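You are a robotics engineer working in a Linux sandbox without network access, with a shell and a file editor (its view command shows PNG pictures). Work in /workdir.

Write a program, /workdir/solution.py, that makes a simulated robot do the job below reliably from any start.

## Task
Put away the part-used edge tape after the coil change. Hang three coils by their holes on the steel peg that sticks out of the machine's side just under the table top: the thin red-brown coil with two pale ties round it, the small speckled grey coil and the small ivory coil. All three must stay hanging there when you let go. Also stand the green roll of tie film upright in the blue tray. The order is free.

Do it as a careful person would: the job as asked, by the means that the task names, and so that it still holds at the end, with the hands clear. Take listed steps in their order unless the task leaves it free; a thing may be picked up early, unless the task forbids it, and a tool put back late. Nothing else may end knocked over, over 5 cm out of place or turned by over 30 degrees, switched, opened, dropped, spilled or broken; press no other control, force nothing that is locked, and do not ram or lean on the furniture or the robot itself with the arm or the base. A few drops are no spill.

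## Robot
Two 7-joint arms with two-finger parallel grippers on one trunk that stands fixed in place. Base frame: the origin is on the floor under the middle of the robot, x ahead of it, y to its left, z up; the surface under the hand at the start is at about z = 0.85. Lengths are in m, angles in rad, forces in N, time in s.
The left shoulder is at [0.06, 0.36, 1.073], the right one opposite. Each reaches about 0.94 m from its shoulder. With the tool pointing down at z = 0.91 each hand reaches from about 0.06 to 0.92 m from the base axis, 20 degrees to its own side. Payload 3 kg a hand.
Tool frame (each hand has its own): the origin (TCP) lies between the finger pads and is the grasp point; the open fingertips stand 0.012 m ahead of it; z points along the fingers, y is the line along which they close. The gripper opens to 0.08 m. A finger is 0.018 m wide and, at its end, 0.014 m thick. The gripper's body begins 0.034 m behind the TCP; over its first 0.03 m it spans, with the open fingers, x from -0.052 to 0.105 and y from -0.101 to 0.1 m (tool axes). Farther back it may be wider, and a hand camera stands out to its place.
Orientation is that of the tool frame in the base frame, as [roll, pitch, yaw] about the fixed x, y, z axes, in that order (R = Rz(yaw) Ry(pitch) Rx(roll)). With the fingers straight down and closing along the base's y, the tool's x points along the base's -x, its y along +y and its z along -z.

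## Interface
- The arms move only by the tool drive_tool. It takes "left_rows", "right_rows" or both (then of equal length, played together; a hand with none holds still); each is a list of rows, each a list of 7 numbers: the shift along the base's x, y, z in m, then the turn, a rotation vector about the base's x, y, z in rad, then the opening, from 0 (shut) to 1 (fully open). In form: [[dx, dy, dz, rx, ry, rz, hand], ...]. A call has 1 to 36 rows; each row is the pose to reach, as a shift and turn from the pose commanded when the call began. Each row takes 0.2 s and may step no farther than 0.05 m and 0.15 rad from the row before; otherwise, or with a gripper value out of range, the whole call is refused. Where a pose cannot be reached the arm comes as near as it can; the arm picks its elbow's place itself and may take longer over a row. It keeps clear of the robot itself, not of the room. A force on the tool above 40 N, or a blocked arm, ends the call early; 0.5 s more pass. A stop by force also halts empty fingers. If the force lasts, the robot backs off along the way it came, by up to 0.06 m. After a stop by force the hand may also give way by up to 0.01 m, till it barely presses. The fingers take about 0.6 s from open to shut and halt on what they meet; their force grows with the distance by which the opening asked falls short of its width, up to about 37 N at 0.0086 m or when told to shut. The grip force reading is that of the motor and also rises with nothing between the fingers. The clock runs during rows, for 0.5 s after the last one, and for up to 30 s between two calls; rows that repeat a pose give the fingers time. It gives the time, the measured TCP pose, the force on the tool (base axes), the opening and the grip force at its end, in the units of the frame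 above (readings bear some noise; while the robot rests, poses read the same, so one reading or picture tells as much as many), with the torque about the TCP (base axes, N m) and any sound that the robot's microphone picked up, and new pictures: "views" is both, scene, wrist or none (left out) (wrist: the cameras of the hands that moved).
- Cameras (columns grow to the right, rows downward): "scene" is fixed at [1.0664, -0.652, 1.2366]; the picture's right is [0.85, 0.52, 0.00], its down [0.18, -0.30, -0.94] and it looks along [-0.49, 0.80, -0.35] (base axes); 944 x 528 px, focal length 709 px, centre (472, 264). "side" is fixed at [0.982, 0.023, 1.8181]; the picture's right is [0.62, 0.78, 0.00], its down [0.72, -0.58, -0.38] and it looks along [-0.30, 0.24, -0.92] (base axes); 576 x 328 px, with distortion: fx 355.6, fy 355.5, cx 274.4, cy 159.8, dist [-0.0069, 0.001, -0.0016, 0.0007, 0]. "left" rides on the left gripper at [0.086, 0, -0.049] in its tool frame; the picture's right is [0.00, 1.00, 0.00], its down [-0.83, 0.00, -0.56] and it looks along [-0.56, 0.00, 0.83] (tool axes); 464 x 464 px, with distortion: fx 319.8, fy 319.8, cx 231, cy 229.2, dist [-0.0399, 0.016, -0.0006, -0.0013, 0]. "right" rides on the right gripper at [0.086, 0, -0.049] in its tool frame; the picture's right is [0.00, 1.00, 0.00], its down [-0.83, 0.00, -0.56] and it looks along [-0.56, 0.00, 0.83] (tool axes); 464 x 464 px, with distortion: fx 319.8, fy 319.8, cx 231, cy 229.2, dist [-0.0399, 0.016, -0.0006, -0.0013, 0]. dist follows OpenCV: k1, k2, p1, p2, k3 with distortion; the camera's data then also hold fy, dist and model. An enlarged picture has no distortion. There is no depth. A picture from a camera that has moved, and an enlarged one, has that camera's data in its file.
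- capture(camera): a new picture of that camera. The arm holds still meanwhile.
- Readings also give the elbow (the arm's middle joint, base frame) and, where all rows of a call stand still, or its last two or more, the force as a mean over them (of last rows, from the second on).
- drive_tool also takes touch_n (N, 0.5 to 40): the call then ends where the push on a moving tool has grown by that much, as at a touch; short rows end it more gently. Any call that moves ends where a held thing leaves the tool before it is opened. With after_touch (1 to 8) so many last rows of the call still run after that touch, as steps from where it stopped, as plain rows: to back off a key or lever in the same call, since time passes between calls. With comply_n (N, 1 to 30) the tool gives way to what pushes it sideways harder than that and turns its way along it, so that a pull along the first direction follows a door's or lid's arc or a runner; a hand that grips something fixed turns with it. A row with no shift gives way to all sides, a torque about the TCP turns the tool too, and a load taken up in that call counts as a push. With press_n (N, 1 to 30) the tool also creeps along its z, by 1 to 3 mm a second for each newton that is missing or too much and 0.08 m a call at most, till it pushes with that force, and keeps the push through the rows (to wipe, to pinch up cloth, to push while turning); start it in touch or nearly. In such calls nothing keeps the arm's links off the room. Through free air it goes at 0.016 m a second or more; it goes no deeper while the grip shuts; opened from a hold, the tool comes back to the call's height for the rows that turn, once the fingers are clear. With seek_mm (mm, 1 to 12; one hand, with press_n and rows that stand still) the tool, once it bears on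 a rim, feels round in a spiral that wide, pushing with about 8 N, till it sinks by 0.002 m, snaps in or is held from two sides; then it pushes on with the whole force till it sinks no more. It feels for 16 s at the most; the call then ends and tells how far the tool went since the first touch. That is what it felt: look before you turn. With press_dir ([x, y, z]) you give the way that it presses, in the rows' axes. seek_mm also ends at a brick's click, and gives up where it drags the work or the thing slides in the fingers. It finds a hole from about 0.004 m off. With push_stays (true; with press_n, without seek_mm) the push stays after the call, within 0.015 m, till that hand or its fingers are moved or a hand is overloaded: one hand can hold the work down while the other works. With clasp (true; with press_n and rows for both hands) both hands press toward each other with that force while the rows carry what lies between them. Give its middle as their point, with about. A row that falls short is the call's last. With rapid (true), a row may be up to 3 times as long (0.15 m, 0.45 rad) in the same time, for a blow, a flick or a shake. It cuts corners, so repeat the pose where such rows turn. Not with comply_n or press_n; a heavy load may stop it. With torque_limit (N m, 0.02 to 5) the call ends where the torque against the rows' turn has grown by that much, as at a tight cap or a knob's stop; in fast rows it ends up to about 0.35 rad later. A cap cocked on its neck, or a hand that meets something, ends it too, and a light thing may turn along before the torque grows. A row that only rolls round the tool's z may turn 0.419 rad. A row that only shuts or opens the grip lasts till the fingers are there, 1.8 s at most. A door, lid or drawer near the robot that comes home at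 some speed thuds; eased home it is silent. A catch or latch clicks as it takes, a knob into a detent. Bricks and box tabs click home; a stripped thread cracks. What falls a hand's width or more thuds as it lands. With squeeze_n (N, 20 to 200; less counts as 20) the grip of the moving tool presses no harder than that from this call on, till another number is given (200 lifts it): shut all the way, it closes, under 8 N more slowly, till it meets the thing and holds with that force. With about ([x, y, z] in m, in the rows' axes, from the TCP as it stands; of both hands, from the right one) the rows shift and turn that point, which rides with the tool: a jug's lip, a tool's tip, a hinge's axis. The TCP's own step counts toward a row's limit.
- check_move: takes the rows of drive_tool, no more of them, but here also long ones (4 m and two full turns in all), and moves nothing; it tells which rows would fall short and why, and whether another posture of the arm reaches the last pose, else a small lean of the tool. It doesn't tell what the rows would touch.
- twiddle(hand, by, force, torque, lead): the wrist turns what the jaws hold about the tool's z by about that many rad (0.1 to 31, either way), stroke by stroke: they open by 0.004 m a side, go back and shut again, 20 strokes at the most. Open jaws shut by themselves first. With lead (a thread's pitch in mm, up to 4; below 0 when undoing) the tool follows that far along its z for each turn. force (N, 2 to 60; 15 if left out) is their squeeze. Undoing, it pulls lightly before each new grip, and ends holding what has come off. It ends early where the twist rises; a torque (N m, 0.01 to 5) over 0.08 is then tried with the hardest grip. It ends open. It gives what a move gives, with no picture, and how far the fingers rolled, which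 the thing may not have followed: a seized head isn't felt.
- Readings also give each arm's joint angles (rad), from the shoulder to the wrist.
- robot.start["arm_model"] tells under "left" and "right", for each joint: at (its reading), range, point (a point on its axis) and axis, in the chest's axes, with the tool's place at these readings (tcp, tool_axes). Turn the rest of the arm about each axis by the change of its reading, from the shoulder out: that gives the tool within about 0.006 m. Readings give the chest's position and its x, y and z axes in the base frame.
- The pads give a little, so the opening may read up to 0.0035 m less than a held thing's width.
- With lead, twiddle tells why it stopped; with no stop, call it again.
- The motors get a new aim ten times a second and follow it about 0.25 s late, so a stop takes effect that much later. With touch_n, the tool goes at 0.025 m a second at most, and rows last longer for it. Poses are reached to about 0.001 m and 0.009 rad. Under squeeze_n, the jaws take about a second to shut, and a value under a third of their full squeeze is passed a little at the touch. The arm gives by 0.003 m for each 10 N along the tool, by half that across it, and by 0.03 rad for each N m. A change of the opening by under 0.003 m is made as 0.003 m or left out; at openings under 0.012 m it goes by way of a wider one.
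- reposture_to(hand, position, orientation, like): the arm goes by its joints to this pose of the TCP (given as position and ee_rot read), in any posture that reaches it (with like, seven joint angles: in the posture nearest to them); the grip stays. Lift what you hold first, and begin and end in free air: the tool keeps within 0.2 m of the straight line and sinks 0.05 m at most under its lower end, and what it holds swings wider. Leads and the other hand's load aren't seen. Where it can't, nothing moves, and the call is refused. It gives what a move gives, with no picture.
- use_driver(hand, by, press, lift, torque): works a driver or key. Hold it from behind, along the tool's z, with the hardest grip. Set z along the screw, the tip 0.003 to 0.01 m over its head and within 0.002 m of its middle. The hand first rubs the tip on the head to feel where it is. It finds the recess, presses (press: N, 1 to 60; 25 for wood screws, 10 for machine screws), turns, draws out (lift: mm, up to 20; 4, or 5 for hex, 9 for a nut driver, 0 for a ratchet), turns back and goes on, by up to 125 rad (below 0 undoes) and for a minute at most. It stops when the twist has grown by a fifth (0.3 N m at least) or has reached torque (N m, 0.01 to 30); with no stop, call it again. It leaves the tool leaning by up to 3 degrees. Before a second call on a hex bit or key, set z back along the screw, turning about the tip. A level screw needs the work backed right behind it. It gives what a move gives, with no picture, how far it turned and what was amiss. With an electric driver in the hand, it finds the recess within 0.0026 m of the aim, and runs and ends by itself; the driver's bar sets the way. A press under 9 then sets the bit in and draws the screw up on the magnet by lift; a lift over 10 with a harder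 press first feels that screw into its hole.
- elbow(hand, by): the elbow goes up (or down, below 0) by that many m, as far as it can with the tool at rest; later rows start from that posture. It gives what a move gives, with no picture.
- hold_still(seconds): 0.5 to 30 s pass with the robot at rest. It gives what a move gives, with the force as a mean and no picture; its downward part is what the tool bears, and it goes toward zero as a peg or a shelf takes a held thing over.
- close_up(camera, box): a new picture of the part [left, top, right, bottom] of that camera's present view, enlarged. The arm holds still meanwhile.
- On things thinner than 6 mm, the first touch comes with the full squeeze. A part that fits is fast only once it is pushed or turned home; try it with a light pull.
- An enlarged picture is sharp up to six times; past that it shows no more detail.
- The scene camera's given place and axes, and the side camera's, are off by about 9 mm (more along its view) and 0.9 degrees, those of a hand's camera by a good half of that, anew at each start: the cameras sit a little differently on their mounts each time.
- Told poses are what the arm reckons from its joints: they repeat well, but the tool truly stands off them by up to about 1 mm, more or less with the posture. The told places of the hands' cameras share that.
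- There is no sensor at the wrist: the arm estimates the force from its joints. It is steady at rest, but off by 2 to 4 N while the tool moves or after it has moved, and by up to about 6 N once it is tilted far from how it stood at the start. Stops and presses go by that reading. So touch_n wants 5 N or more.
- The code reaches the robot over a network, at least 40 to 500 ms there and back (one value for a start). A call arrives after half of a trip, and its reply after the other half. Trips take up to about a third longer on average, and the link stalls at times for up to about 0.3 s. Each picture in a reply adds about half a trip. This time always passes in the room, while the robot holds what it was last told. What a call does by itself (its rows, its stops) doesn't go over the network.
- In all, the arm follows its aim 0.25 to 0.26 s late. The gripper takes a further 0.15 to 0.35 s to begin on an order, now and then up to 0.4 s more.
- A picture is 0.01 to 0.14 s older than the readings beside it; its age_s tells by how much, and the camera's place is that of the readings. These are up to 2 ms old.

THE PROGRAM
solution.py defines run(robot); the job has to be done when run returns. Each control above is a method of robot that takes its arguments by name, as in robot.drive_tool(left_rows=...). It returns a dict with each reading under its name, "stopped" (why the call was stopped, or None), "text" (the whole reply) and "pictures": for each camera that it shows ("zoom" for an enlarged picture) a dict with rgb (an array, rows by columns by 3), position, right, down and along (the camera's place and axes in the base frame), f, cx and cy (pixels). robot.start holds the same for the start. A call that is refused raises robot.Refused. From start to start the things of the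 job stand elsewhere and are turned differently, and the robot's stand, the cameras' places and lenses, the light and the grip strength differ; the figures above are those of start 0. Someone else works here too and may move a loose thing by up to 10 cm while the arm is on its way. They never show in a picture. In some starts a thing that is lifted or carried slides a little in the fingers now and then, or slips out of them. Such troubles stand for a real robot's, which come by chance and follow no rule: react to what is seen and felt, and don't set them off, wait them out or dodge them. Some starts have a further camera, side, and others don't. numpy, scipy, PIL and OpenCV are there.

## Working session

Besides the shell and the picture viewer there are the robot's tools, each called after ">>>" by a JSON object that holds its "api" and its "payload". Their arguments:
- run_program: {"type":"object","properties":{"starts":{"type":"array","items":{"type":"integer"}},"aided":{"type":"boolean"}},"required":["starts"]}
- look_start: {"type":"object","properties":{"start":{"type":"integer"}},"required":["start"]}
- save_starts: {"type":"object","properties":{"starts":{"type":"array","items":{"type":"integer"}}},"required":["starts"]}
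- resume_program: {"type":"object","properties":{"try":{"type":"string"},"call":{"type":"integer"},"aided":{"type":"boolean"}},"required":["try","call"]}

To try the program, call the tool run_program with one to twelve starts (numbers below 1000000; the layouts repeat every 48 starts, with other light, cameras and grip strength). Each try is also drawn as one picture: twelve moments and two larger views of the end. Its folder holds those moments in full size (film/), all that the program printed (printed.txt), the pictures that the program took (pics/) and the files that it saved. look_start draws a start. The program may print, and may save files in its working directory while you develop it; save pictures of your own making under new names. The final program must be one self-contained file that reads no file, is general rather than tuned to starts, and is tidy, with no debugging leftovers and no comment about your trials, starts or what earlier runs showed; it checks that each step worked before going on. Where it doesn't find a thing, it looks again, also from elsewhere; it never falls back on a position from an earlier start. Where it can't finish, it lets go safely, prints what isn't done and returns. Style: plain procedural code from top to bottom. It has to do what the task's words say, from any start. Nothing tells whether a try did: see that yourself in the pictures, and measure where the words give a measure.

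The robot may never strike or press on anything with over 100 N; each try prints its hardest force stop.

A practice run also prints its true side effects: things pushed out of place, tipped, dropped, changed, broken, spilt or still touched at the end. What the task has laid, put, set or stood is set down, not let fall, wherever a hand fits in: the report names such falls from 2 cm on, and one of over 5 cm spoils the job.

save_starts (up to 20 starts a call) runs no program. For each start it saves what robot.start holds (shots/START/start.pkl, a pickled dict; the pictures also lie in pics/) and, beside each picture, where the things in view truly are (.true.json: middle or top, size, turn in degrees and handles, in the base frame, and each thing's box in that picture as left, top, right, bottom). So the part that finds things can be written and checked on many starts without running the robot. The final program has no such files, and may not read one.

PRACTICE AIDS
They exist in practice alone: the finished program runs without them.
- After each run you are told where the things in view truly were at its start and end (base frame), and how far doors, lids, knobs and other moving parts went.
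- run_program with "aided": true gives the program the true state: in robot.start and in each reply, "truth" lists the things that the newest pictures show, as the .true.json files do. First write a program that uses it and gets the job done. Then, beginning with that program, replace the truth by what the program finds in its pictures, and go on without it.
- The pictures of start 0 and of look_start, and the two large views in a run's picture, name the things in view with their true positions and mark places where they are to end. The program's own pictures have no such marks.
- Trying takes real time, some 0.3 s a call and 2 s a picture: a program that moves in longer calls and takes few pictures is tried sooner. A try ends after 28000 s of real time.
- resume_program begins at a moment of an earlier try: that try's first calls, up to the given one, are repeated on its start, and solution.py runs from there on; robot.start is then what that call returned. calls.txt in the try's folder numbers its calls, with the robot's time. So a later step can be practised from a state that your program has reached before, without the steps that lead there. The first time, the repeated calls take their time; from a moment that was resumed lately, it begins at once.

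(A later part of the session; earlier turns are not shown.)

```bash
cd /workdir; ls; ls dev; wc -l dev/p_*.py; cat dev/build.sh; cat dev/p_head.py dev/p_motion.py
```

```text
dev
pics
runs
shots
solution.py
start0
viz
build.sh
e1.py
e2.py
e3.py
kin.py
lib.py
logs.py
p_head.py
p_job.py
p_job0.py
p_look.py
p_motion.py
p_plan.py
p_see.py
p_trace.py
p_truth.py
pics.py
sheet.py
show.py
solution_aided.py
study1.py
study2.py
study3.py
t_cal.py
t_col.py
t_dims.py
t_find.py
t_find2.py
t_held.py
t_mask.py
t_over.py
t_peg.py
t_plan.py
t_polar.py
t_ring.py
t_roll.py
t_tray.py
tr.sh
vlib.py
   49 dev/p_head.py
  301 dev/p_job.py
  224 dev/p_job0.py
  129 dev/p_look.py
  211 dev/p_motion.py
  185 dev/p_plan.py
  361 dev/p_see.py
   41 dev/p_trace.py
   22 dev/p_truth.py
 1523 total
#!/bin/bash
# build.sh dev | final
cd /workdir
cat dev/p_head.py > /tmp/all.py; sed -n '1,$p' dev/p_motion.py >> /tmp/all.py; cat dev/p_see.py dev/p_look.py dev/p_plan.py dev/p_job.py >> /tmp/all.py
if [ "$1" = final ]; then grep -v '#DEV' /tmp/all.py > solution.py; else cat /tmp/all.py dev/p_trace.py $2 > solution.py; fi
python3 -c "import ast;ast.parse(open('solution.py').read())" && wc -l solution.py
"""Hang three tape coils on the machine's peg and stand the green film roll in the blue tray.

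Everything is found with the cameras on the hands. The right hand hangs the coils; the left hand brings
it those that it can't reach and sees to the roll. Each step is checked by sight or touch and tried anew
if it didn't work.
"""
from itertools import product, takewhile

import cv2
import numpy as np
from scipy import ndimage
from scipy.spatial import cKDTree
from scipy.spatial.transform import Rotation

UP = np.array([0.0, 0.0, 1.0])
TABLE = 0.85

# Sizes of the things. "outer" and "inner" are radii, "wall" is what the jaws read, "grasp" the TCP's height.
COILS = {
    "red": dict(outer=0.1275, inner=0.0995, height=0.022, wall=0.029, grasp=0.014),
    "grey": dict(outer=0.0943, inner=0.0752, height=0.018, wall=0.018, grasp=0.014),
    "ivory": dict(outer=0.0833, inner=0.0683, height=0.032, wall=0.018, grasp=0.019),
}
ROLL_RADIUS, ROLL_HEIGHT = 0.03, 0.072
TRAY_HALF, TRAY_RIM, TRAY_FLOOR = np.array([0.085, 0.06]), 0.045, 0.005
JAR, LID, CUP = dict(outer=0.043, height=0.112), dict(outer=0.036, height=0.131), dict(outer=0.039, height=0.08)
OBSTACLES = [*COILS.items(), ("roll", dict(outer=0.04, height=ROLL_HEIGHT)), ("jar", JAR), ("jar", LID), ("cup", CUP)]
CLUTTER_HEIGHT = 0.035

# The peg is a rod that rises toward its free end, where a stud stands on it. Lengths count from the stud's top.
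PEG_DEPTH, PEG_RISE, PEG_LENGTH = 0.093, np.radians(5), 0.118
STUD_RADIUS, STUD_HEIGHT = 0.007, 0.013

PARK = {"left": (0.30, 0.60, 1.15), "right": (0.38, -0.42, 1.15)}
LOOKOUTS = [("right", 0.65, -0.10), ("left", 0.65, 0.36), ("right", 0.65, -0.35), ("left", 0.80, 0.20),
            ("right", 0.75, 0.10), ("left", 0.75, 0.55)]
HANGING_POSTURE = [-0.55, 1.2, 0.5, 2.15, 2.05, 1.2, -0.35]

readings = {}   # the robot's latest readings
arms = {}       # per hand: its kinematics and its camera's mount
aim = {}        # per hand: the pose last commanded
opening = {}    # per hand: the opening last commanded
held = {}       # the present grip: hand, width, gap to open to, and the poses it has come through
places = {}     # where things were last seen
world = {}      # what else is known of the scene and the job


class Setback(Exception):
    """A step did not work out."""

# ---------------------------------------------------------------- geometry

def unit(a):
    return np.asarray(a, float) / np.linalg.norm(a)


def level(a):
    return np.array([a[0], a[1], 0.0])


def at_height(p, z):
    return np.array([p[0], p[1], z])


def turn(axis, angle):
    x, y, z = axis
    k = np.array([[0, -z, y], [z, 0, -x], [-y, x, 0]])
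    return np.eye(3) + np.sin(angle) * k + (1 - np.cos(angle)) * k @ k


def rotvec(matrix):
    return Rotation.from_matrix(matrix).as_rotvec()


def circle(count):
    angles = np.linspace(0, 2 * np.pi, count, endpoint=False)
    return np.column_stack([np.cos(angles), np.sin(angles), 0 * angles])


def grid(centre, half, step):
    """Points round `centre` at its height, in rows and columns."""
    x, y = np.meshgrid(*[np.arange(-half, half + 1e-6, step)] * 2)
    return centre + np.stack([x, y, 0 * x], -1)


def tool_axes(closing, pointing):
    """The tool's axes as columns, from the line of closing and the way the fingers point."""
    z = unit(pointing)
    y = unit(closing - z * (z @ closing))
    return np.column_stack([np.cross(y, z), y, z])


# ---------------------------------------------------------------- the arms' kinematics

def read_arm(start, hand):
    model, chest = start["arm_model"][hand], np.array(start["chest position"])
    left, _, right = np.linalg.svd(np.array(model["tool_axes"]).T)
    low, high = np.array(model["range"]).T
    camera, (p, axes) = start["pictures"][hand], pose(hand)
    return dict(at=np.array(model["at"]), low=low, high=high, points=np.array(model["point"]) + chest,
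                axes=[unit(a) for a in model["axis"]], tcp=np.array(model["tcp"]) + chest, tool=left @ right,
                camera=(np.array(camera["position"]) - p) @ axes, view=np.array(camera["along"]) @ axes,
                camera_shift=np.zeros(3))


def forward(hand, q):
    """The tool's place and axes, and the joints' points and axes, at these joint angles."""
    arm, rot, shift = arms[hand], np.eye(3), np.zeros(3)
    points, axes = np.zeros((7, 3)), np.zeros((7, 3))
    for i in range(7):
        points[i], axes[i] = rot @ arm["points"][i] + shift, rot @ arm["axes"][i]
        rot = rot @ turn(arm["axes"][i], q[i] - arm["at"][i])
        shift = points[i] - rot @ arm["points"][i]
    return rot @ arm["tcp"] + shift, rot @ arm["tool"], points, axes


def inverse(hand, p, axes, like):
    """Joint angles near `like` that put the tool at this pose, clear of their ends; else None."""
    low, high = arms[hand]["low"] + 0.08, arms[hand]["high"] - 0.08
    low[3] = 0.55
    q = np.clip(like, low, high)
    for _ in range(60):
        now, rot, points, joint_axes = forward(hand, q)
        error = np.r_[p - now, 0.3 * rotvec(axes @ rot.T)]
        if np.linalg.norm(error) < 5e-4:
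            return q
        jacobian = np.vstack([np.cross(joint_axes, now - points).T, 0.3 * joint_axes.T])
        step = jacobian.T @ np.linalg.solve(jacobian @ jacobian.T + 2e-4 * np.eye(6), error)
        q = np.clip(q + step * min(1.0, 0.3 / np.abs(step).max()), low, high)
    return None


def shoulder(hand):
    return arms[hand]["points"][0]


def outward(hand, p):
    return unit(level(p - shoulder(hand)))


def posture(hand, p, axes):
    """Joint angles for a pose with the fingers pointing down or forward and down, elbow up."""
    out = outward(hand, p)
    sign = arms[hand]["axes"][0][2]
    pitch = np.arctan2(axes[:, 2] @ out, -axes[2, 2])
    yaw = np.arctan2(-axes[:, 1] @ out, axes[:, 1] @ np.cross(UP, out))
    wrist = (-sign * yaw + 3.9) % (2 * np.pi) - 3.9
    return inverse(hand, p, axes, [sign * np.arctan2(out[1], out[0]), 0.4, 0, 1.7, 0, 1.0 - pitch, wrist])


# ---------------------------------------------------------------- moving

def note(reply):
    readings.update(reply)
    return reply


def pose(hand):
    return (np.array(readings[hand + "_position"]),
            Rotation.from_euler("xyz", readings[hand + "_ee_rot"]).as_matrix())


def joints(hand):
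    return np.array(readings[hand + "_joint angles"])


def width(hand):
    return readings[hand + "_grip_width"]


def follow(robot, hand, path, **options):
    """Drive through a list of poses; True if the tool came to the last one unhindered."""
    for first in range(0, len(path), 36):
        part = path[first:first + 36]
        p0, axes0 = aim[hand]
        rows = [np.r_[p - p0, rotvec(axes @ axes0.T), opening[hand]].tolist() for p, axes in part]
        reply = note(robot.drive_tool(**{hand + "_rows": rows}, **options))
        trace(hand, part[-1], reply)  #DEV
        if reply["stopped"] or np.linalg.norm(pose(hand)[0] - part[-1][0]) > 0.005:
            aim[hand] = pose(hand)
            return False
        aim[hand] = part[-1]
    return True


def eased(steps):
    """Fractions of a way that begins and ends gently, in steps of 1 / `steps` at the most."""
    n = max(1, int(np.ceil(1.5 * steps)))
    s = np.arange(1, n + 1) / n
    return s * s * (3 - 2 * s)


def line(start, end, step):
    (p0, axes0), (p1, axes1) = start, end
    swing = rotvec(axes1 @ axes0.T)
    steps = max(np.linalg.norm(p1 - p0) / step, np.linalg.norm(swing) / 0.13)
    return [(p0 + s * (p1 - p0), Rotation.from_rotvec(s * swing).as_matrix() @ axes0) for s in eased(steps)]


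def joint_line(hand, q0, q1):
    """The tool's poses while all joints go evenly from one posture to another."""
    poses = [forward(hand, q0 + s * (q1 - q0))[:2] for s in np.linspace(0, 1, 21)]
    steps = max(max(np.linalg.norm(p1 - p0) / 0.035, np.linalg.norm(rotvec(axes1 @ axes0.T)) / 0.125)
                for (p0, axes0), (p1, axes1) in zip(poses, poses[1:]))
    return [forward(hand, q0 + s * (q1 - q0))[:2] for s in eased(20 * steps)]


def move(robot, hand, p, axes=None, step=0.04, **options):
    """Go straight to a pose; True if the tool got there unhindered."""
    goal = (np.array(p, float), aim[hand][1] if axes is None else axes)
    return follow(robot, hand, line(aim[hand], goal, step), **options)


def feel(robot, hand, p, axes=None, force=7):
    """Go straight to a pose, slowly and only as far as the first touch; True if there was none."""
    return move(robot, hand, p, axes, step=0.007, touch_n=force)


def travel(robot, hand, p, axes):
    """Take the arm by its joints to a pose in free air."""
    p = np.array(p, float)
    q = posture(hand, p, axes)
    if q is None:
        raise Setback("the %s hand can't reach a place it needs" % hand)
    try:
        reply = note(robot.reposture_to(hand=hand, position=p.tolist(), like=q.tolist(),
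                                        orientation=Rotation.from_matrix(axes).as_euler("xyz").tolist()))
    except robot.Refused as why:
        raise Setback("the %s arm found no way: %s" % (hand, why))
    trace(hand, (p, axes), reply)  #DEV
    if reply["stopped"] or np.linalg.norm(pose(hand)[0] - p) > 0.005:
        aim[hand] = pose(hand)
        raise Setback("the %s arm was stopped on its way" % hand)
    aim[hand] = (p, axes)


def set_fingers(robot, hand, gap, **options):
    opening[hand] = float(np.clip(gap / 0.08, 0, 1))
    follow(robot, hand, [aim[hand]], **options)


def overhead(hand, p):
    """A place clear of everything on the table, over p or a little nearer where the arm is stretched."""
    back = np.clip(np.linalg.norm(level(p - shoulder(hand))) - 0.72, 0, 0.06)
    return at_height(p, TABLE + 0.21) - back * outward(hand, p)


def rise(robot, hand):
    if aim[hand][0][2] < TABLE + 0.2:
        move(robot, hand, overhead(hand, aim[hand][0]))


def park(robot, hand):
    if np.linalg.norm(aim[hand][0] - PARK[hand]) > 0.01:
        rise(robot, hand)
        travel(robot, hand, PARK[hand], tool_axes(np.array([0.0, 1.0, 0.0]), -UP))


def make_way_for(robot, hand):
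    park(robot, "left" if hand == "right" else "right")
```

```bash
cd /workdir; cat dev/p_see.py
```

```text
# ---------------------------------------------------------------- pictures

def camera_axes(pic):
    return np.column_stack([pic["right"], pic["down"], pic["along"]])


def project(pic, points):
    """Pixels of points in the base frame; points behind the camera land far outside."""
    local = (points - pic["position"]) @ camera_axes(pic)
    x, y = np.moveaxis(np.clip(local[..., :2] / np.maximum(local[..., 2:], 1e-4), -2, 2), -1, 0)
    k1, k2, p1, p2, k3 = pic["dist"]
    r2 = x * x + y * y
    gain = 1 + r2 * (k1 + r2 * (k2 + r2 * k3))
    return np.stack([pic["cx"] + pic["f"] * (x * gain + 2 * p1 * x * y + p2 * (r2 + 2 * x * x)),
                     pic["cy"] + pic["fy"] * (y * gain + 2 * p2 * x * y + p1 * (r2 + 2 * y * y))], -1)


def cast(pic, pixels, z):
    """The points at height z that show at these pixels."""
    lens = np.array([[pic["f"], 0, pic["cx"]], [0, pic["fy"], pic["cy"]], [0, 0, 1]])
    flat = cv2.undistortPoints(np.array(pixels, float).reshape(-1, 1, 2), lens, np.array(pic["dist"]))[:, 0]
    rays = flat @ np.array([pic["right"], pic["down"]]) + pic["along"]
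    return pic["position"] + rays * ((z - pic["position"][2]) / np.minimum(rays[:, 2:], -1e-3))


def in_view(pic):
    """The point of the table in the middle of the picture."""
    return cast(pic, [[pic["cx"], pic["cy"]]], TABLE)[0]


def sample(image, pixels):
    """The image's values at these pixels (rows of points), 0 outside it."""
    return cv2.remap(image, pixels.astype(np.float32), None, cv2.INTER_LINEAR)


def blank_out(pic, image, corners):
    cv2.fillConvexPoly(image, cv2.convexHull(project(pic, corners).astype(np.int32)), 0)


def clear_of_fingers(pic, p, axes, gap):
    """1 where the picture shows the room, 0 on the hand's own fingers and along the border."""
    clear = np.zeros(pic["rgb"].shape[:2], np.float32)
    clear[3:-3, 3:-3] = 1
    for side in (-1, 1):
        corners = [(x, side * (gap / 2 + y), z) for x in (-0.013, 0.013)
                   for y, z in ((-0.003, 0.015), (0.018, 0.015), (0.032, -0.02), (0.032, -0.034), (-0.003, -0.034))]
        blank_out(pic, clear, p + corners @ axes.T)
    return clear


def log_colours(pic):
    return np.log(cv2.GaussianBlur(pic["rgb"], (0, 0), 0.8).astype(np.float32) + 10)


def gradients(image, blur):
    """How strongly the colour changes at each pixel, and across which doubled angle."""
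    image = cv2.GaussianBlur(image, (0, 0), blur)
    gx, gy = (cv2.Sobel(image, -1, dx, 1 - dx) / 8 for dx in (1, 0))
    xx, xy, yy = (gx * gx).mean(2), (gx * gy).mean(2), (gy * gy).mean(2)
    return np.sqrt(xx + yy), np.dstack([xx - yy, 2 * xy]) / (xx + yy + 1e-12)[..., None]


def edges(pic, spread):
    """Per pixel the direction across a sharp edge, as a doubled angle of length 0 (no edge) to 1,
    smeared over `spread` pixels."""
    blur = max(1.0, spread / 2)
    image = np.log(pic["rgb"].astype(np.float32) + 25)
    grey = image.mean(2, keepdims=True)
    image = grey + 3 * (image - grey)
    fine, direction = gradients(image, blur)
    sharp = np.maximum(fine - gradients(image, 3 * blur)[0], 0) * blur
    return cv2.GaussianBlur(direction * (pic["clear"] * sharp / (sharp + 0.008))[..., None], (0, 0), spread)


def edge_match(field, pixels, margin=0.0):
    """How well the edges follow closed outlines (rows of pixels), at each pixel or that far to its side."""
    step = np.roll(pixels, -1, 1) - np.roll(pixels, 1, 1)
    off = step[..., ::-1] * (-1, 1) / (np.linalg.norm(step, axis=2, keepdims=True) + 1e-9)
    doubled = np.stack([off[..., 0] ** 2 - off[..., 1] ** 2, 2 * off[..., 0] * off[..., 1]], 2)
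    return np.sum(sample(field, pixels + margin * off) * doubled, 2)


def climb(score, start, spread, rounds=8):
    """The best-scoring set of numbers near `start` and its score, by trying ever closer round the best so far."""
    scatter = np.random.default_rng(0).uniform(-1, 1, (rounds, 60 * len(start), len(start)))
    scatter[:, 0] = 0
    best = np.array(start, float)
    for i in range(rounds):
        tries = best + scatter[i] * spread * 0.6 ** i
        scores = score(tries)
        best = tries[np.argmax(scores)]
    return best, scores.max()


# ---------------------------------------------------------------- finding the coils

def ring_scorer(pic, near, frame=np.eye(3)):
    """A function that tells, from 0 to 1, how well rings about as far off as `near` match the picture's edges.
    It takes the ring's sizes and the middles of its upper face; the frame's z stands on that face."""
    spread = max(1.0, 0.002 * pic["f"] / ((near - pic["position"]) @ pic["along"]))
    field, spokes = edges(pic, spread), circle(32) @ frame.T

    def score(ring, tops):
        total, seen = 0, 0
        for (radius, side), depth in product(((ring["outer"], 1), (ring["inner"], -1)), (0, ring["height"])):
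            points = tops[:, None] + radius * spokes - depth * frame[:, 2]
            wall_shows = side * np.sum((pic["position"] - points) * spokes, 2) > 0
            pixels = project(pic, points)
            on, beside = edge_match(field, pixels), np.maximum(edge_match(field, pixels, 3 * side * spread), 0)
            weight = sample(pic["clear"], pixels) * (wall_shows if depth else 1 - 0.5 * wall_shows)
            total += np.sum(weight * (on - beside * (wall_shows == bool(depth))), 1)
            seen += np.sum(weight, 1)
        return total / (seen + 10)
    return score


def ring_colour(pic, colours, centre, radius):
    pixels = project(pic, centre + radius * circle(64))[None]
    shown = sample(pic["clear"], pixels)[0] > 0.99
    return np.median(sample(colours, pixels)[0][shown], 0) if shown.sum() > 3 else np.zeros(3)


def colour_credit(pic, colours, name, top):
    """What a ring's colours add to its score: only one coil is red, and only the grey one has a dark core."""
    ring = COILS[name]
    face = ring_colour(pic, colours, top, mid_radius(name))
    tint = face - ring_colour(pic, colours, at_height(top, TABLE), ring["inner"] - 0.02)
    if (tint[0] - tint[1] > 0.08) != (name == "red"):
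        return -1
    core = min(ring_colour(pic, colours, top, ring["inner"] + d).mean() for d in (-0.002, 0, 0.002))
    return np.clip(0.15 * (face.mean() - core - 0.35), -0.05, 0.05) if name == "grey" else 0


def mid_radius(name):
    return (COILS[name]["outer"] + COILS[name]["inner"]) / 2


def find_coils(pic, names, near, half):
    """The centres of those of these coils that lie on the table within `half` of `near`."""
    score, colours, rings = ring_scorer(pic, in_view(pic) + 0.025 * UP), log_colours(pic), []
    for name in names:
        ring = COILS[name]
        tops = grid(at_height(near, TABLE + ring["height"]), half, 0.006)
        scores = np.array([score(ring, row) for row in tops])
        peaks = scores == ndimage.maximum_filter(scores, 7)
        for start in tops[peaks][np.argsort(-scores[peaks])[:5]]:
            top, fit = climb(lambda tries: score(ring, tries), start, np.array([0.006, 0.006, 0]), 4)
            rings.append((fit + colour_credit(pic, colours, name, top), name, at_height(top, TABLE)))
    found = {}
    for fit, name, centre in sorted(rings, key=lambda ring: -ring[0]):
        if fit > 0.16 and name not in found and all(np.linalg.norm(centre - other) > 0.07 for other in found.values()):
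            found[name] = centre
            report('coil', name, centre, fit)  #DEV
    return found


def apparent_top(pic, name, centre):
    """Where a lying coil's upper face seems to be if its distance is judged by its size."""
    top = centre + COILS[name]["height"] * UP
    score, sight = ring_scorer(pic, top), tool_axes(pic["right"], top - pic["position"])
    shift, _ = climb(lambda shifts: score(COILS[name], top + shifts @ sight.T), np.zeros(3),
                     np.array([0.004, 0.004, 0.02]))
    return top + sight @ shift


def shows_hanging(pic, name, depth):
    """Whether this coil hangs on the peg, with its near face about that far behind the stud."""
    ring, frame = COILS[name], peg_axes() * (1, -1, -1)
    expected = on_peg(depth, -ring["inner"])
    score = ring_scorer(pic, expected, frame)
    starts = expected + np.arange(-0.018, 0.019, 0.006)[:, None] * frame[:, 2]
    fit = max(climb(lambda tops: score(ring, tops), start, 0.004, 4)[1] for start in starts)
    report('hanging', name, expected, fit)  #DEV
    return fit > 0.18


# ---------------------------------------------------------------- finding the peg

def table_edges(pic):
    """The two plainest straight edges between the pale table top and the dark room: a point and the way inward."""
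    points = grid(in_view(pic), 0.45, 0.003)
    pixels = project(pic, points)
    shown = ndimage.minimum_filter(sample(pic["clear"], pixels), 5) > 0.99
    slope = np.dstack(np.gradient(sample(log_colours(pic).mean(2), pixels))[::-1])[shown]
    points, lines = points[shown], []
    for inward in circle(360):
        steps = np.round(points @ inward / 0.003).astype(int)
        contrast = np.convolve(np.bincount(steps - steps.min(), slope @ inward[:2]), np.ones(3), "same")
        best = steps.min() + np.argmax(contrast)
        lines.append((contrast.max(), points[np.abs(steps - best) <= 1].mean(0), inward))
    contrasts = np.array([found[0] for found in lines])
    peaks = np.flatnonzero(contrasts == ndimage.maximum_filter1d(contrasts, 61, mode="wrap"))
    return [lines[i][1:] for i in peaks[np.argsort(-contrasts[peaks])[:2]]]


def find_rod(pic):
    """A bright rod that sticks out under an edge of the table: its free end and the way inward; else None."""
    brightness, rods = log_colours(pic).mean(2), []
    for point, inward in table_edges(pic):
        side = np.cross(UP, inward)
        points = (point - PEG_DEPTH * UP + np.arange(-0.5, 0.5, 0.002)[:, None, None] * side
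                  + np.arange(-0.22, 0.1, 0.004)[:, None] * inward)
        lanes = [project(pic, points + s * side) for s in (0, -0.014, 0.014)]
        on, left, right = (sample(brightness, lane) for lane in lanes)
        shown = np.min([sample(pic["clear"], lane) for lane in lanes], 0) > 0.99
        ridge = np.clip(shown * (on - np.maximum(left, right)), 0, 0.3) / 0.3
        windows = np.lib.stride_tricks.sliding_window_view(ridge, 30, axis=1)
        fits = windows[..., 6:].mean(2) - windows[..., :6].mean(2)
        row, column = np.unravel_index(np.argmax(fits), fits.shape)
        rods.append((fits[row, column], points[row, column + 6], inward))
    fit, end, inward = max(rods, key=lambda rod: rod[0])
    report('rod', 'peg', end, fit)  #DEV
    return (end, inward) if fit > 0.45 else None


def find_stud(pics, near):
    """The top of the stud at the peg's free end, from close pictures taken from several sides; else None."""
    fields = [edges(pic, 2.0) for pic in pics]

    def score(tops):
        rims = tops[:, None] + STUD_RADIUS * circle(20)
        return np.mean([edge_match(field, project(pic, rims)).mean(1) for pic, field in zip(pics, fields)], 0)
    layers = [grid(near + z * UP, 0.05, 0.0025).reshape(-1, 3) for z in np.arange(-0.03, 0.03, 0.003)]
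    tops = np.array([layer[np.argmax(score(layer))] for layer in layers])
    top, fit = climb(score, tops[np.argmax(score(tops))], 0.003)
    report('stud', 'peg', top, fit)  #DEV
    return top if fit > 0.25 else None


def peg_axes():
    """The tool's axes for hanging a coil: x up, y to the right and z along the rod, toward the machine."""
    inward = world["inward"]
    return tool_axes(np.cross(inward, UP), np.cos(PEG_RISE) * inward - np.sin(PEG_RISE) * UP)


def on_peg(depth, above=0.0, right=0.0):
    """A point so far behind the stud, above the rod's upper side and to its right."""
    return places["stud"] + peg_axes() @ (above - STUD_HEIGHT, right, depth)


def inside_edge(p):
    """How far points lie inside the edge of the table under which the peg is."""
    return (p - on_peg(PEG_LENGTH)) @ world["inward"]


# ---------------------------------------------------------------- finding the roll, the tray and what is round them

def tints(pic):
    """Per pixel, how much greener, bluer and warmer it is than the table top."""
    colours = log_colours(pic)
    brightness = colours.mean(2)
    pale = brightness >= np.percentile(brightness, 60)
    r, g, b = np.moveaxis(colours - np.median(colours[pale], 0), 2, 0)
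    return (g - np.maximum(r, b)) * pic["clear"], (b - r) * (b > g - 0.05) * pic["clear"], (r - b) * pic["clear"]


def blobs(mask):
    """The pixels of the three largest patches in a mask."""
    labels, _ = ndimage.label(ndimage.binary_opening(mask))
    sizes = np.bincount(labels.ravel())[1:]
    return [np.argwhere(labels == i + 1)[:, ::-1] for i in np.argsort(-sizes)[:3] if sizes[i] > 150]


def fit_outline(pic, blob, body, yaws=(0,)):
    """Place and yaw on the table at which a convex body covers a patch, and the mean gap between their outlines."""
    ways = circle(32)[:, :2].T
    extremes = blob[np.argmax(blob @ ways, 0)]
    extents = np.sum(extremes * ways.T, 1) + 0.5
    cut_off = sample(pic["clear"], (extremes + 3 * ways.T)[None])[0] < 0.99
    middle = cast(pic, [extremes.mean(0)], TABLE + body[:, 2].mean())[0]
    scale = pic["f"] / ((middle - pic["position"]) @ pic["along"])

    def score(tries):
        turned = np.einsum("nij,kj->nki", Rotation.from_euler("z", tries[:, 3:]).as_matrix(), body)
        gaps = (np.max(project(pic, turned + tries[:, None, :3]) @ ways, 1) - extents) / scale
        gaps = np.abs(np.where(cut_off, np.minimum(gaps, 0), gaps))
        return -np.minimum(gaps, 0.012).sum(1) / (np.sum(~cut_off) + 1)
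    spread = np.array([0.03, 0.03, 0, 0.5 * (len(yaws) > 1)])
    best, fit = max((climb(score, np.r_[middle[:2], TABLE, yaw], spread) for yaw in yaws), key=lambda found: found[1])
    return best[:3], best[3], -fit if cut_off.mean() < 0.45 else np.inf


def roll_points():
    """The outline of the standing roll, about its centre."""
    return np.vstack([(ROLL_RADIUS - bevel) * circle(16) + end * (ROLL_HEIGHT / 2 - 0.003 + bevel) * UP
                      for bevel in (0, 0.003) for end in (-1, 1)])


def tray_points():
    return np.array([np.r_[corner * (TRAY_HALF - 0.01) + 0.01 * way[:2], z]
                     for corner in product((-1, 1), (-1, 1)) for way in circle(8) for z in (0, TRAY_RIM)])


def in_tray(p):
    return "tray" in places and bool(np.all(np.abs((p - places["tray"]) @ world["tray axes"])[:2] < TRAY_HALF))


def find_roll(pic):
    """The roll's centre and axis, standing or lying, on the table or in the tray; else None."""
    green, rolls = tints(pic)[0], []
    for blob, lying in product(blobs(green > 0.17)[:1], (False, True)):
        body, height, yaws = ((roll_points()[:, ::-1], ROLL_RADIUS, (0, 0.8, 1.6, 2.4)) if lying
                              else (roll_points(), ROLL_HEIGHT / 2, (0,)))
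        foot, yaw, gap = fit_outline(pic, blob, body + height * UP, yaws)
        if in_tray(foot):
            height += TRAY_FLOOR
            foot, yaw, gap = fit_outline(pic, blob, body + height * UP, yaws)
        centre, axis = foot + height * UP, turn(UP, yaw)[:, 0] if lying else UP
        facing = unit(pic["position"] - centre) @ axis
        core = project(pic, centre + np.sign(facing) * ROLL_HEIGHT / 2 * axis)
        core_missing = abs(facing) > 0.5 and sample(green, core[None, None])[0, 0] > 0.17
        rolls.append((gap + 0.002 * core_missing, centre, axis))
    gap, centre, axis = min(rolls, key=lambda roll: roll[0], default=(np.inf, None, None))
    if rolls: report('roll' if axis[2] else 'lying', 'roll', centre, 100 * gap)  #DEV
    return (centre, axis) if gap < 0.004 else None


def find_tray(pic):
    """The middle of the tray's foot and the tray's axes; else None."""
    for blob in blobs(tints(pic)[1] > 0.25):
        foot, yaw, gap = fit_outline(pic, blob, tray_points(), (0, 0.8, 1.6, 2.4))
        if gap < 0.004:
            report('tray', 'tray', foot, 100 * gap)  #DEV
            return foot, turn(UP, yaw)
    return None


def find_jar(pic):
    """The foot of the jar, by its blue lid; else None."""
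    blue = tints(pic)[1]
    blank_out(pic, blue, places["tray"] + 1.05 * tray_points() @ world["tray axes"].T)
    lid = np.vstack([LID["outer"] * circle(16) + z * UP for z in (LID["height"] - 0.015, LID["height"])])
    fits = [fit_outline(pic, blob, lid) for blob in blobs(blue > 0.25)]
    foot, _, gap = min(fits, key=lambda fit: fit[2], default=(None, 0, np.inf))
    if fits: report('jar', 'jar', foot, 100 * gap)  #DEV
    return foot if gap < 0.004 else None


def find_cup(pic, jar):
    """The foot of the steel cup beside the jar, by its rim; else None."""
    field = edges(pic, 1.5)

    def score(feet):
        rims = feet[:, None] + CUP["outer"] * circle(24) + CUP["height"] * UP
        return edge_match(field, project(pic, rims)).mean(1)
    feet = grid(jar, 0.15, 0.003).reshape(-1, 3)
    feet = feet[np.linalg.norm(feet - jar, axis=1) > JAR["outer"] + CUP["outer"]]
    foot, fit = climb(score, feet[np.argmax(score(feet))], np.array([0.003, 0.003, 0]), 4)
    report('cup', 'cup', foot, fit)  #DEV
    return foot if fit > 0.3 else None


def find_clutter(pic):
    """Points on the wooden and other warm-coloured things on the table, but for coils and what is in the tray."""
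    pixels = 3 * np.argwhere(tints(pic)[2][::3, ::3] > 0.45)[:, ::-1]
    points = cast(pic, pixels, TABLE + CLUTTER_HEIGHT / 2) if len(pixels) else []
    coils = [(places[name], ring["outer"] + 0.025) for name, ring in COILS.items() if name in places]
    points = [p[:2] for p in points if not in_tray(p) and all(np.linalg.norm(p - c) > r for c, r in coils)]
    return cKDTree(np.reshape(points, (-1, 2)))
```

```bash
cd /workdir; cat dev/p_look.py dev/p_plan.py
```

```text
# ---------------------------------------------------------------- looking

def picture(robot, hand):
    pic = dict(robot.capture(camera=hand)["pictures"][hand])
    pic.update({key: np.array(pic[key], float) for key in ("position", "right", "down", "along")})
    pic["position"] += camera_axes(pic) @ arms[hand]["camera_shift"]
    pic["clear"] = clear_of_fingers(pic, *pose(hand), width(hand))
    keep(hand, pic)  #DEV
    return pic


def look(robot, hand, target, distance, heading=None, from_above=False):
    """A picture of a place: aslant, along the heading, or straight down; from nearer where the arm is too short."""
    make_way_for(robot, hand)
    arm, out = arms[hand], outward(hand, target)
    heading = out if heading is None else heading
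    if from_above:
        axes = tool_axes(np.cross(heading, UP), -arm["view"][0] * heading - arm["view"][2] * UP)
    else:
        axes = tool_axes(np.cross(UP, heading), -UP)
    p = target - axes @ (arm["camera"] + distance * arm["view"])
    spots = (p - back * out for back in (0, 0.03, 0.06, -0.04, 0.1, -0.08, 0.15, 0.2, 0.3))
    opening[hand] = 1.0
    travel(robot, hand, next((spot for spot in spots if posture(hand, spot, axes) is not None), p), axes)
    if width(hand) < 0.075:
        set_fingers(robot, hand, 0.08)
    return picture(robot, hand)


def loose_coils():
    return [name for name in COILS if name not in world["done"]]


def observe(pic, near=None, half=0.0):
    """Note where the picture shows the tray, the roll and, within `half` of `near`, the coils; name what it shows."""
    seen = {} if near is None else find_coils(pic, loose_coils(), near, half)
    tray = find_tray(pic)
    if tray:
        seen["tray"], world["tray axes"] = tray
    places.update(seen)
    roll = find_roll(pic)
    if roll:
        seen["roll"], world["roll axis"] = roll
    places.update(seen)
    return set(seen)


def survey(robot, wanted):
    """Look over the table from one place after another till these things have been seen."""
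    for name in wanted:
        places.pop(name, None)
    for hand, x, y in LOOKOUTS:
        pic = look(robot, hand, np.array([x, y, TABLE]), 0.6, np.array([1.0, 0, 0]))
        observe(pic, in_view(pic), 0.36)
        if all(name in places for name in wanted):
            return


def calibrate(robot, hand):
    """Measure how far a hand's camera sits off its told place, by looking at one coil from two sides."""
    names = sorted((name for name in COILS if name in places), key=lambda n: np.linalg.norm(places[n] - shoulder(hand)))
    for name in names:
        rows, tops = [], []
        for swing in (-0.9, 0.9):
            pic = look(robot, hand, places[name], 0.33, turn(UP, swing) @ outward(hand, places[name]))
            if name in observe(pic, places[name], 0.12):
                rows.append(np.hstack([np.eye(3, 2), -camera_axes(pic)]))
                tops.append(apparent_top(pic, name, places[name]) - (TABLE + COILS[name]["height"]) * UP)
        if len(rows) == 2:
            shift = np.linalg.lstsq(np.vstack(rows), np.hstack(tops), rcond=None)[0][2:]
            report('shift', hand, shift, 0)  #DEV
            if np.linalg.norm(shift) < 0.025:
                arms[hand]["camera_shift"] += shift
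                return


def locate_peg(robot):
    """Find the peg from afar, then measure its stud from close by."""
    for hand, x, y in LOOKOUTS + LOOKOUTS:
        if hand != "right":
            continue
        rise(robot, hand)
        pic = look(robot, hand, np.array([x, y, TABLE]), 0.6, np.array([1.0, 0, 0]))
        rod = find_rod(pic)
        if rod is None:
            continue
        observe(pic, in_view(pic), 0.36)
        end, inward = rod
        near = end + STUD_HEIGHT * UP
        pics = [look(robot, hand, near + 0.02 * inward, 0.22, turn(UP, swing) @ inward) for swing in (-0.8, 0, 0.8)]
        stud = find_stud(pics, near)
        if stud is not None:
            places["stud"], world["inward"], world["clutter"] = stud, inward, find_clutter(pic)
            return rise(robot, hand)
    raise Setback("the peg wasn't found")


def locate_coil(robot, hand, name):
    """Look where the coil was last seen, then round there, then everywhere; True if it lies on the table."""
    if name in places:
        last = places[name]
        for distance, swing in ((0.33, 0), (0.48, 0.6), (0.48, -0.6)):
            pic = look(robot, hand, last, distance, turn(UP, swing) @ outward(hand, last))
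            if name in observe(pic, last, distance / 2):
                return True
    survey(robot, [name])
    return name in places


def locate_roll(robot):
    """Find roll and tray from above, and what stands round them."""
    for swing in (0, 0.5, -0.5, 0):
        if "roll" not in places or "tray" not in places:
            survey(robot, ["roll", "tray"])
        if "roll" not in places or "tray" not in places:
            break
        middle = at_height((places["roll"] + places["tray"]) / 2, TABLE)
        pic = look(robot, "left", middle, 0.48, turn(UP, swing) @ outward("left", middle), from_above=True)
        if {"roll", "tray"} <= observe(pic):
            world["clutter"], jar = find_clutter(pic), find_jar(pic)
            if jar is not None:
                places["jar"], cup = jar, find_cup(pic, jar)
                places.update({} if cup is None else {"cup": cup})
            return
        if swing < 0:
            del places["roll"]
    raise Setback("the roll or the tray wasn't found")


# ---------------------------------------------------------------- choosing grips and ways

def hand_points(gap):
    """Points on the hand's outline, in the tool frame; the first eight are the fingertips."""
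    fingers = [(x, side * (gap / 2 + y), z) for y, z in ((0, 0.012), (0.014, 0.012), (0.02, -0.012), (0.026, -0.034))
               for x in (-0.009, 0.009) for side in (-1, 1)]
    body = [(side * x, y, z) for x, z in ((0.018, -0.034), (0.029, -0.04), (0.03, -0.07), (0.03, -0.1))
            for y in np.linspace(-0.101, 0.101, 11) for side in (-1, 1)]
    camera = list(product((-0.052, 0.065, 0.105), (-0.022, 0.022), (-0.036, -0.08)))
    wrist = [way + z * UP for way in 0.055 * circle(8) for z in (-0.12, -0.165, -0.21)]
    return np.array(fingers + body + camera + wrist)


def room(points, apart_from):
    """How far points are from the nearest thing on the table, one thing left out."""
    height = points[..., 2] - TABLE
    gaps = np.full(height.shape, 1.0)
    for name, shape in OBSTACLES:
        if name in places and name != apart_from:
            out = np.linalg.norm(points[..., :2] - places[name][:2], axis=-1)
            beside = np.maximum(out - shape["outer"], shape.get("inner", -1) - out)
            gaps = np.minimum(gaps, np.maximum(beside, height - shape["height"]))
    if "tray" in places:
        local = (points - places["tray"]) @ world["tray axes"]
        beside = np.abs(np.max(np.abs(local[..., :2]) - TRAY_HALF + 0.002, axis=-1)) - 0.002
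        gaps = np.minimum(gaps, np.maximum(beside, height - TRAY_RIM))
    low = height < CLUTTER_HEIGHT + 0.02
    if "clutter" in world and low.any():
        beside = world["clutter"].query(points[low][:, :2], distance_upper_bound=0.03)[0]
        gaps[low] = np.minimum(gaps[low], np.maximum(beside, height[low] - CLUTTER_HEIGHT))
    return gaps


def stand_off(p, axes):
    """Where the hand waits before it goes in to a grip, and where it goes after letting go."""
    return p - 0.05 * axes[..., 2] + 0.02 * UP


def spare_reach(hand, p, axes):
    """How much farther the arm could stretch at these poses."""
    to_wrist = p - 0.2104 * axes[:, :, 2] - shoulder(hand)
    along = np.sum(to_wrist * axes[:, :, 2], 1)
    return 0.7187 - np.hypot(along, np.sqrt(np.sum(to_wrist ** 2, 1) - along ** 2) - 0.088)


def grip_costs(hand, name, p, axes, gap):
    """0 for grips with room round the hand, more for tight ones, infinite for those that can't be had."""
    costs = np.full(len(p), np.inf)
    points = p[:, None] + np.einsum("nij,kj->nki", axes, hand_points(gap))
    able = (points[:, :8, 2].min(1) > TABLE + 0.0015) & (points[:, 8:, 2].min(1) > TABLE + 0.008)
    able &= np.minimum(spare_reach(hand, p, axes), spare_reach(hand, stand_off(p, axes), axes)) > 0.002
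    if able.any():
        way_in = (stand_off(p, axes) - p)[able, None]
        gaps = np.min([room(points[able] + s * way_in, name).min(1) for s in (0, 0.33, 0.66, 1)], 0)
        costs[able] = np.where(gaps > -0.01, 0.02 - np.minimum(gaps, 0.02), np.inf)
    for failed_p, failed_axes in world["failed grips"]:
        alike = (np.linalg.norm(p - failed_p, axis=1) < 0.03) & (np.einsum("nij,ij->n", axes, failed_axes) > 2.9)
        costs += 0.01 * alike
    return costs


def arm_is_clear(hand, q, name):
    points = forward(hand, q)[2]
    spine = np.vstack([np.linspace(points[3], points[5], 12), np.linspace(points[5], points[6], 3)])
    return min(room(spine, name).min(), spine[:, 2].min() - TABLE) > 0.067


def reaches(hand, q, path, name):
    """Whether the arm can go from this posture along a path."""
    for p, axes in path:
        q = inverse(hand, p, axes, q)
        if q is None or not arm_is_clear(hand, q, name):
            return False
    return True


def raised(grip, lift):
    return grip[0] + lift * UP, grip[1]


def least_lift(hand, name, body, grip, goal, lowest):
    """The least height at which a thing, given by points on it, can be carried from a grip to a goal; else None."""
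    p, axes = grip
    high = (overhead(hand, stand_off(p, axes)), axes)
    q = posture(hand, *high)
    if q is None or not reaches(hand, q, [(stand_off(p, axes), axes), grip], name):
        return None
    points = np.vstack([(body - p) @ axes, hand_points(0.06)])
    needed = min(0.011, room(p + points @ axes.T, name).min() - 0.001)
    for lift in (lowest, 0.06, 0.1, 0.15):
        path = line(raised(grip, lift), raised(goal, lift), 0.03)
        swept = np.array([at + points @ turned.T for at, turned in path])
        if room(swept, name).min() > needed and swept[..., 2].min() > TABLE + 0.008:
            return lift if reaches(hand, q, [grip] + path + [goal], name) else None
    return None


def coil_gap(name):
    return COILS[name]["wall"] + 0.034


def coil_grip(hand, name, centre, out, lean=0.0):
    """The pose for a grip on a lying coil's wall, with the coil's centre in the direction `out`."""
    height = max(COILS[name]["grasp"], 0.014 + (coil_gap(name) / 2 + 0.014) * np.sin(lean))
    return (at_height(centre - mid_radius(name) * out, TABLE + height),
            tool_axes(out if hand == "left" else -out, np.sin(lean) * out - np.cos(lean) * UP))


def plan_coil(hand, name, centre, out, leans):
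    """A grip on the coil from which it can be carried to `centre`: grip, goal and lift; else None."""
    ring, start = COILS[name], places[name]
    choices = list(product(np.arange(-8, 9) * 0.2, leans))
    grips = [coil_grip(hand, name, start, turn(UP, angle) @ outward(hand, start), lean) for angle, lean in choices]
    p, axes = map(np.array, zip(*grips))
    costs = grip_costs(hand, name, p, axes, coil_gap(name)) + np.abs(choices) @ (0.003, 0.04)
    costs[p[:, 2] > TABLE + ring["height"] + 0.005] = np.inf
    for i in np.argsort(costs)[:np.isfinite(costs).sum()]:
        goal = coil_grip(hand, name, centre, out, choices[i][1])
        lift = least_lift(hand, name, start + ring["outer"] * circle(32), grips[i], goal, 0.045)
        if lift is not None:
            return grips[i], goal, lift
    return None


def free_spot(name, radius, wish):
    """The free place on the table behind the peg at which `wish` is least."""
    inward, side = world["inward"], np.cross(UP, world["inward"])
    spots = [at_height(on_peg(PEG_LENGTH), TABLE) + (radius + 0.015 + u) * inward + v * side
             for u in np.arange(0, 0.26, 0.02) for v in np.arange(-0.1, 0.19, 0.02)]
    disc = np.vstack([share * radius * circle(24) for share in (0.3, 0.65, 1)])
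    return min(spots, key=lambda spot: wish(spot) - 20 * min(room(spot + disc, name).min(), 0.02))


def roll_holds():
    """Ways to hold the standing roll, as poses about its centre before any turn round its axis, and their costs."""
    holds = []
    for tilt, short, up in product(np.radians([-40, -30, 0, 15, 25, 35, 45, 55, 65, 75, 90]),
                                   (0, 0.005, 0.01, 0.015), (0, 0.014, 0.021, 0.027)):
        axes = tool_axes(np.array([0.0, -1, 0]), np.array([np.sin(tilt), 0, -np.cos(tilt)]))
        holds.append((np.array([-short, 0, up]), axes, 0.004 * abs(tilt) + 0.6 * short + 0.3 * abs(up - 0.021)))
    holds.append((np.array([-0.005, 0, 0]), tool_axes(UP, np.array([1.0, 0, 0])), 0.02))
    return [hold for hold in holds if np.min((roll_points() - hold[0]) @ hold[1][:, 2]) > -0.031]


def roll_grips(holds, centre, axis):
    """Poses and costs for each hold (rows) at each turn round the axis (columns) of a roll that stands or lies."""
    frames = [np.eye(3)] if axis[2] else [tool_axes(UP, axis), tool_axes(UP, -axis)]
    spins = np.array([frame @ turn(UP, angle) for frame in frames for angle in np.arange(48) * np.pi / 24])
    p = np.array([centre + spins @ hold[0] for hold in holds])
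    axes = np.array([spins @ hold[1] for hold in holds])
    costs = grip_costs("left", "roll", p.reshape(-1, 3), axes.reshape(-1, 3, 3), 0.08).reshape(p.shape[:2])
    askew = np.abs(axes[..., 1] @ outward("left", centre)) + np.abs(axes[..., 2, 1])
    return p, axes, costs + 0.002 * askew


def plan_roll():
    """A grip on the roll and where to take it: best into the tray, else upright onto a free spot, else to lie
    there so that it can be stood up. Gives grip, goal, lift and whether the goal is the tray; else None."""
    holds, centre, axis = roll_holds(), places["roll"], world["roll axis"]
    p, axes, costs = roll_grips(holds, centre, axis)
    costs += np.array([hold[2] for hold in holds])[:, None]
    body = centre + roll_points() @ (np.eye(3) if axis[2] else tool_axes(UP, axis)).T
    spot = free_spot("roll", 0.11, lambda c: np.linalg.norm(c - places["tray"])
                     + 3 * abs(np.linalg.norm(level(c - shoulder("left"))) - 0.62))
    targets = [(places["tray"] + (TRAY_FLOOR + ROLL_HEIGHT / 2) * UP, UP, 0.02), (spot + ROLL_HEIGHT / 2 * UP, UP, 0.08)]
    if not axis[2]:
        targets.append((spot + ROLL_RADIUS * UP, outward("left", spot), 0.08))
    for place, place_axis, most in targets:
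        goal_p, goal_axes, goal_costs = roll_grips(holds, place, place_axis)
        swing = np.arccos(np.clip((np.einsum("hsij,htij->hst", axes, goal_axes) - 1) / 2, -1, 1))
        totals = costs[:, :, None] + goal_costs[:, None] + 0.002 * swing
        for _ in range(150):
            h, s, t = np.unravel_index(np.argmin(totals), totals.shape)
            if totals[h, s, t] > most:
                break
            grip, goal = (p[h, s], axes[h, s]), (goal_p[h, t], goal_axes[h, t])
            lift = least_lift("left", "roll", body, grip, goal, 0.015)
            if lift is not None:
                report('plan', 'roll', np.r_[holds[h][0], np.arccos(-holds[h][1][2, 2]), lift, costs[h, s], goal_costs[h, t], _], totals[h, s, t])  #DEV
                return grip, goal, lift, in_tray(place)
            totals[h, s] += 0.001
            totals[h, s, t] = np.inf
    return None
```

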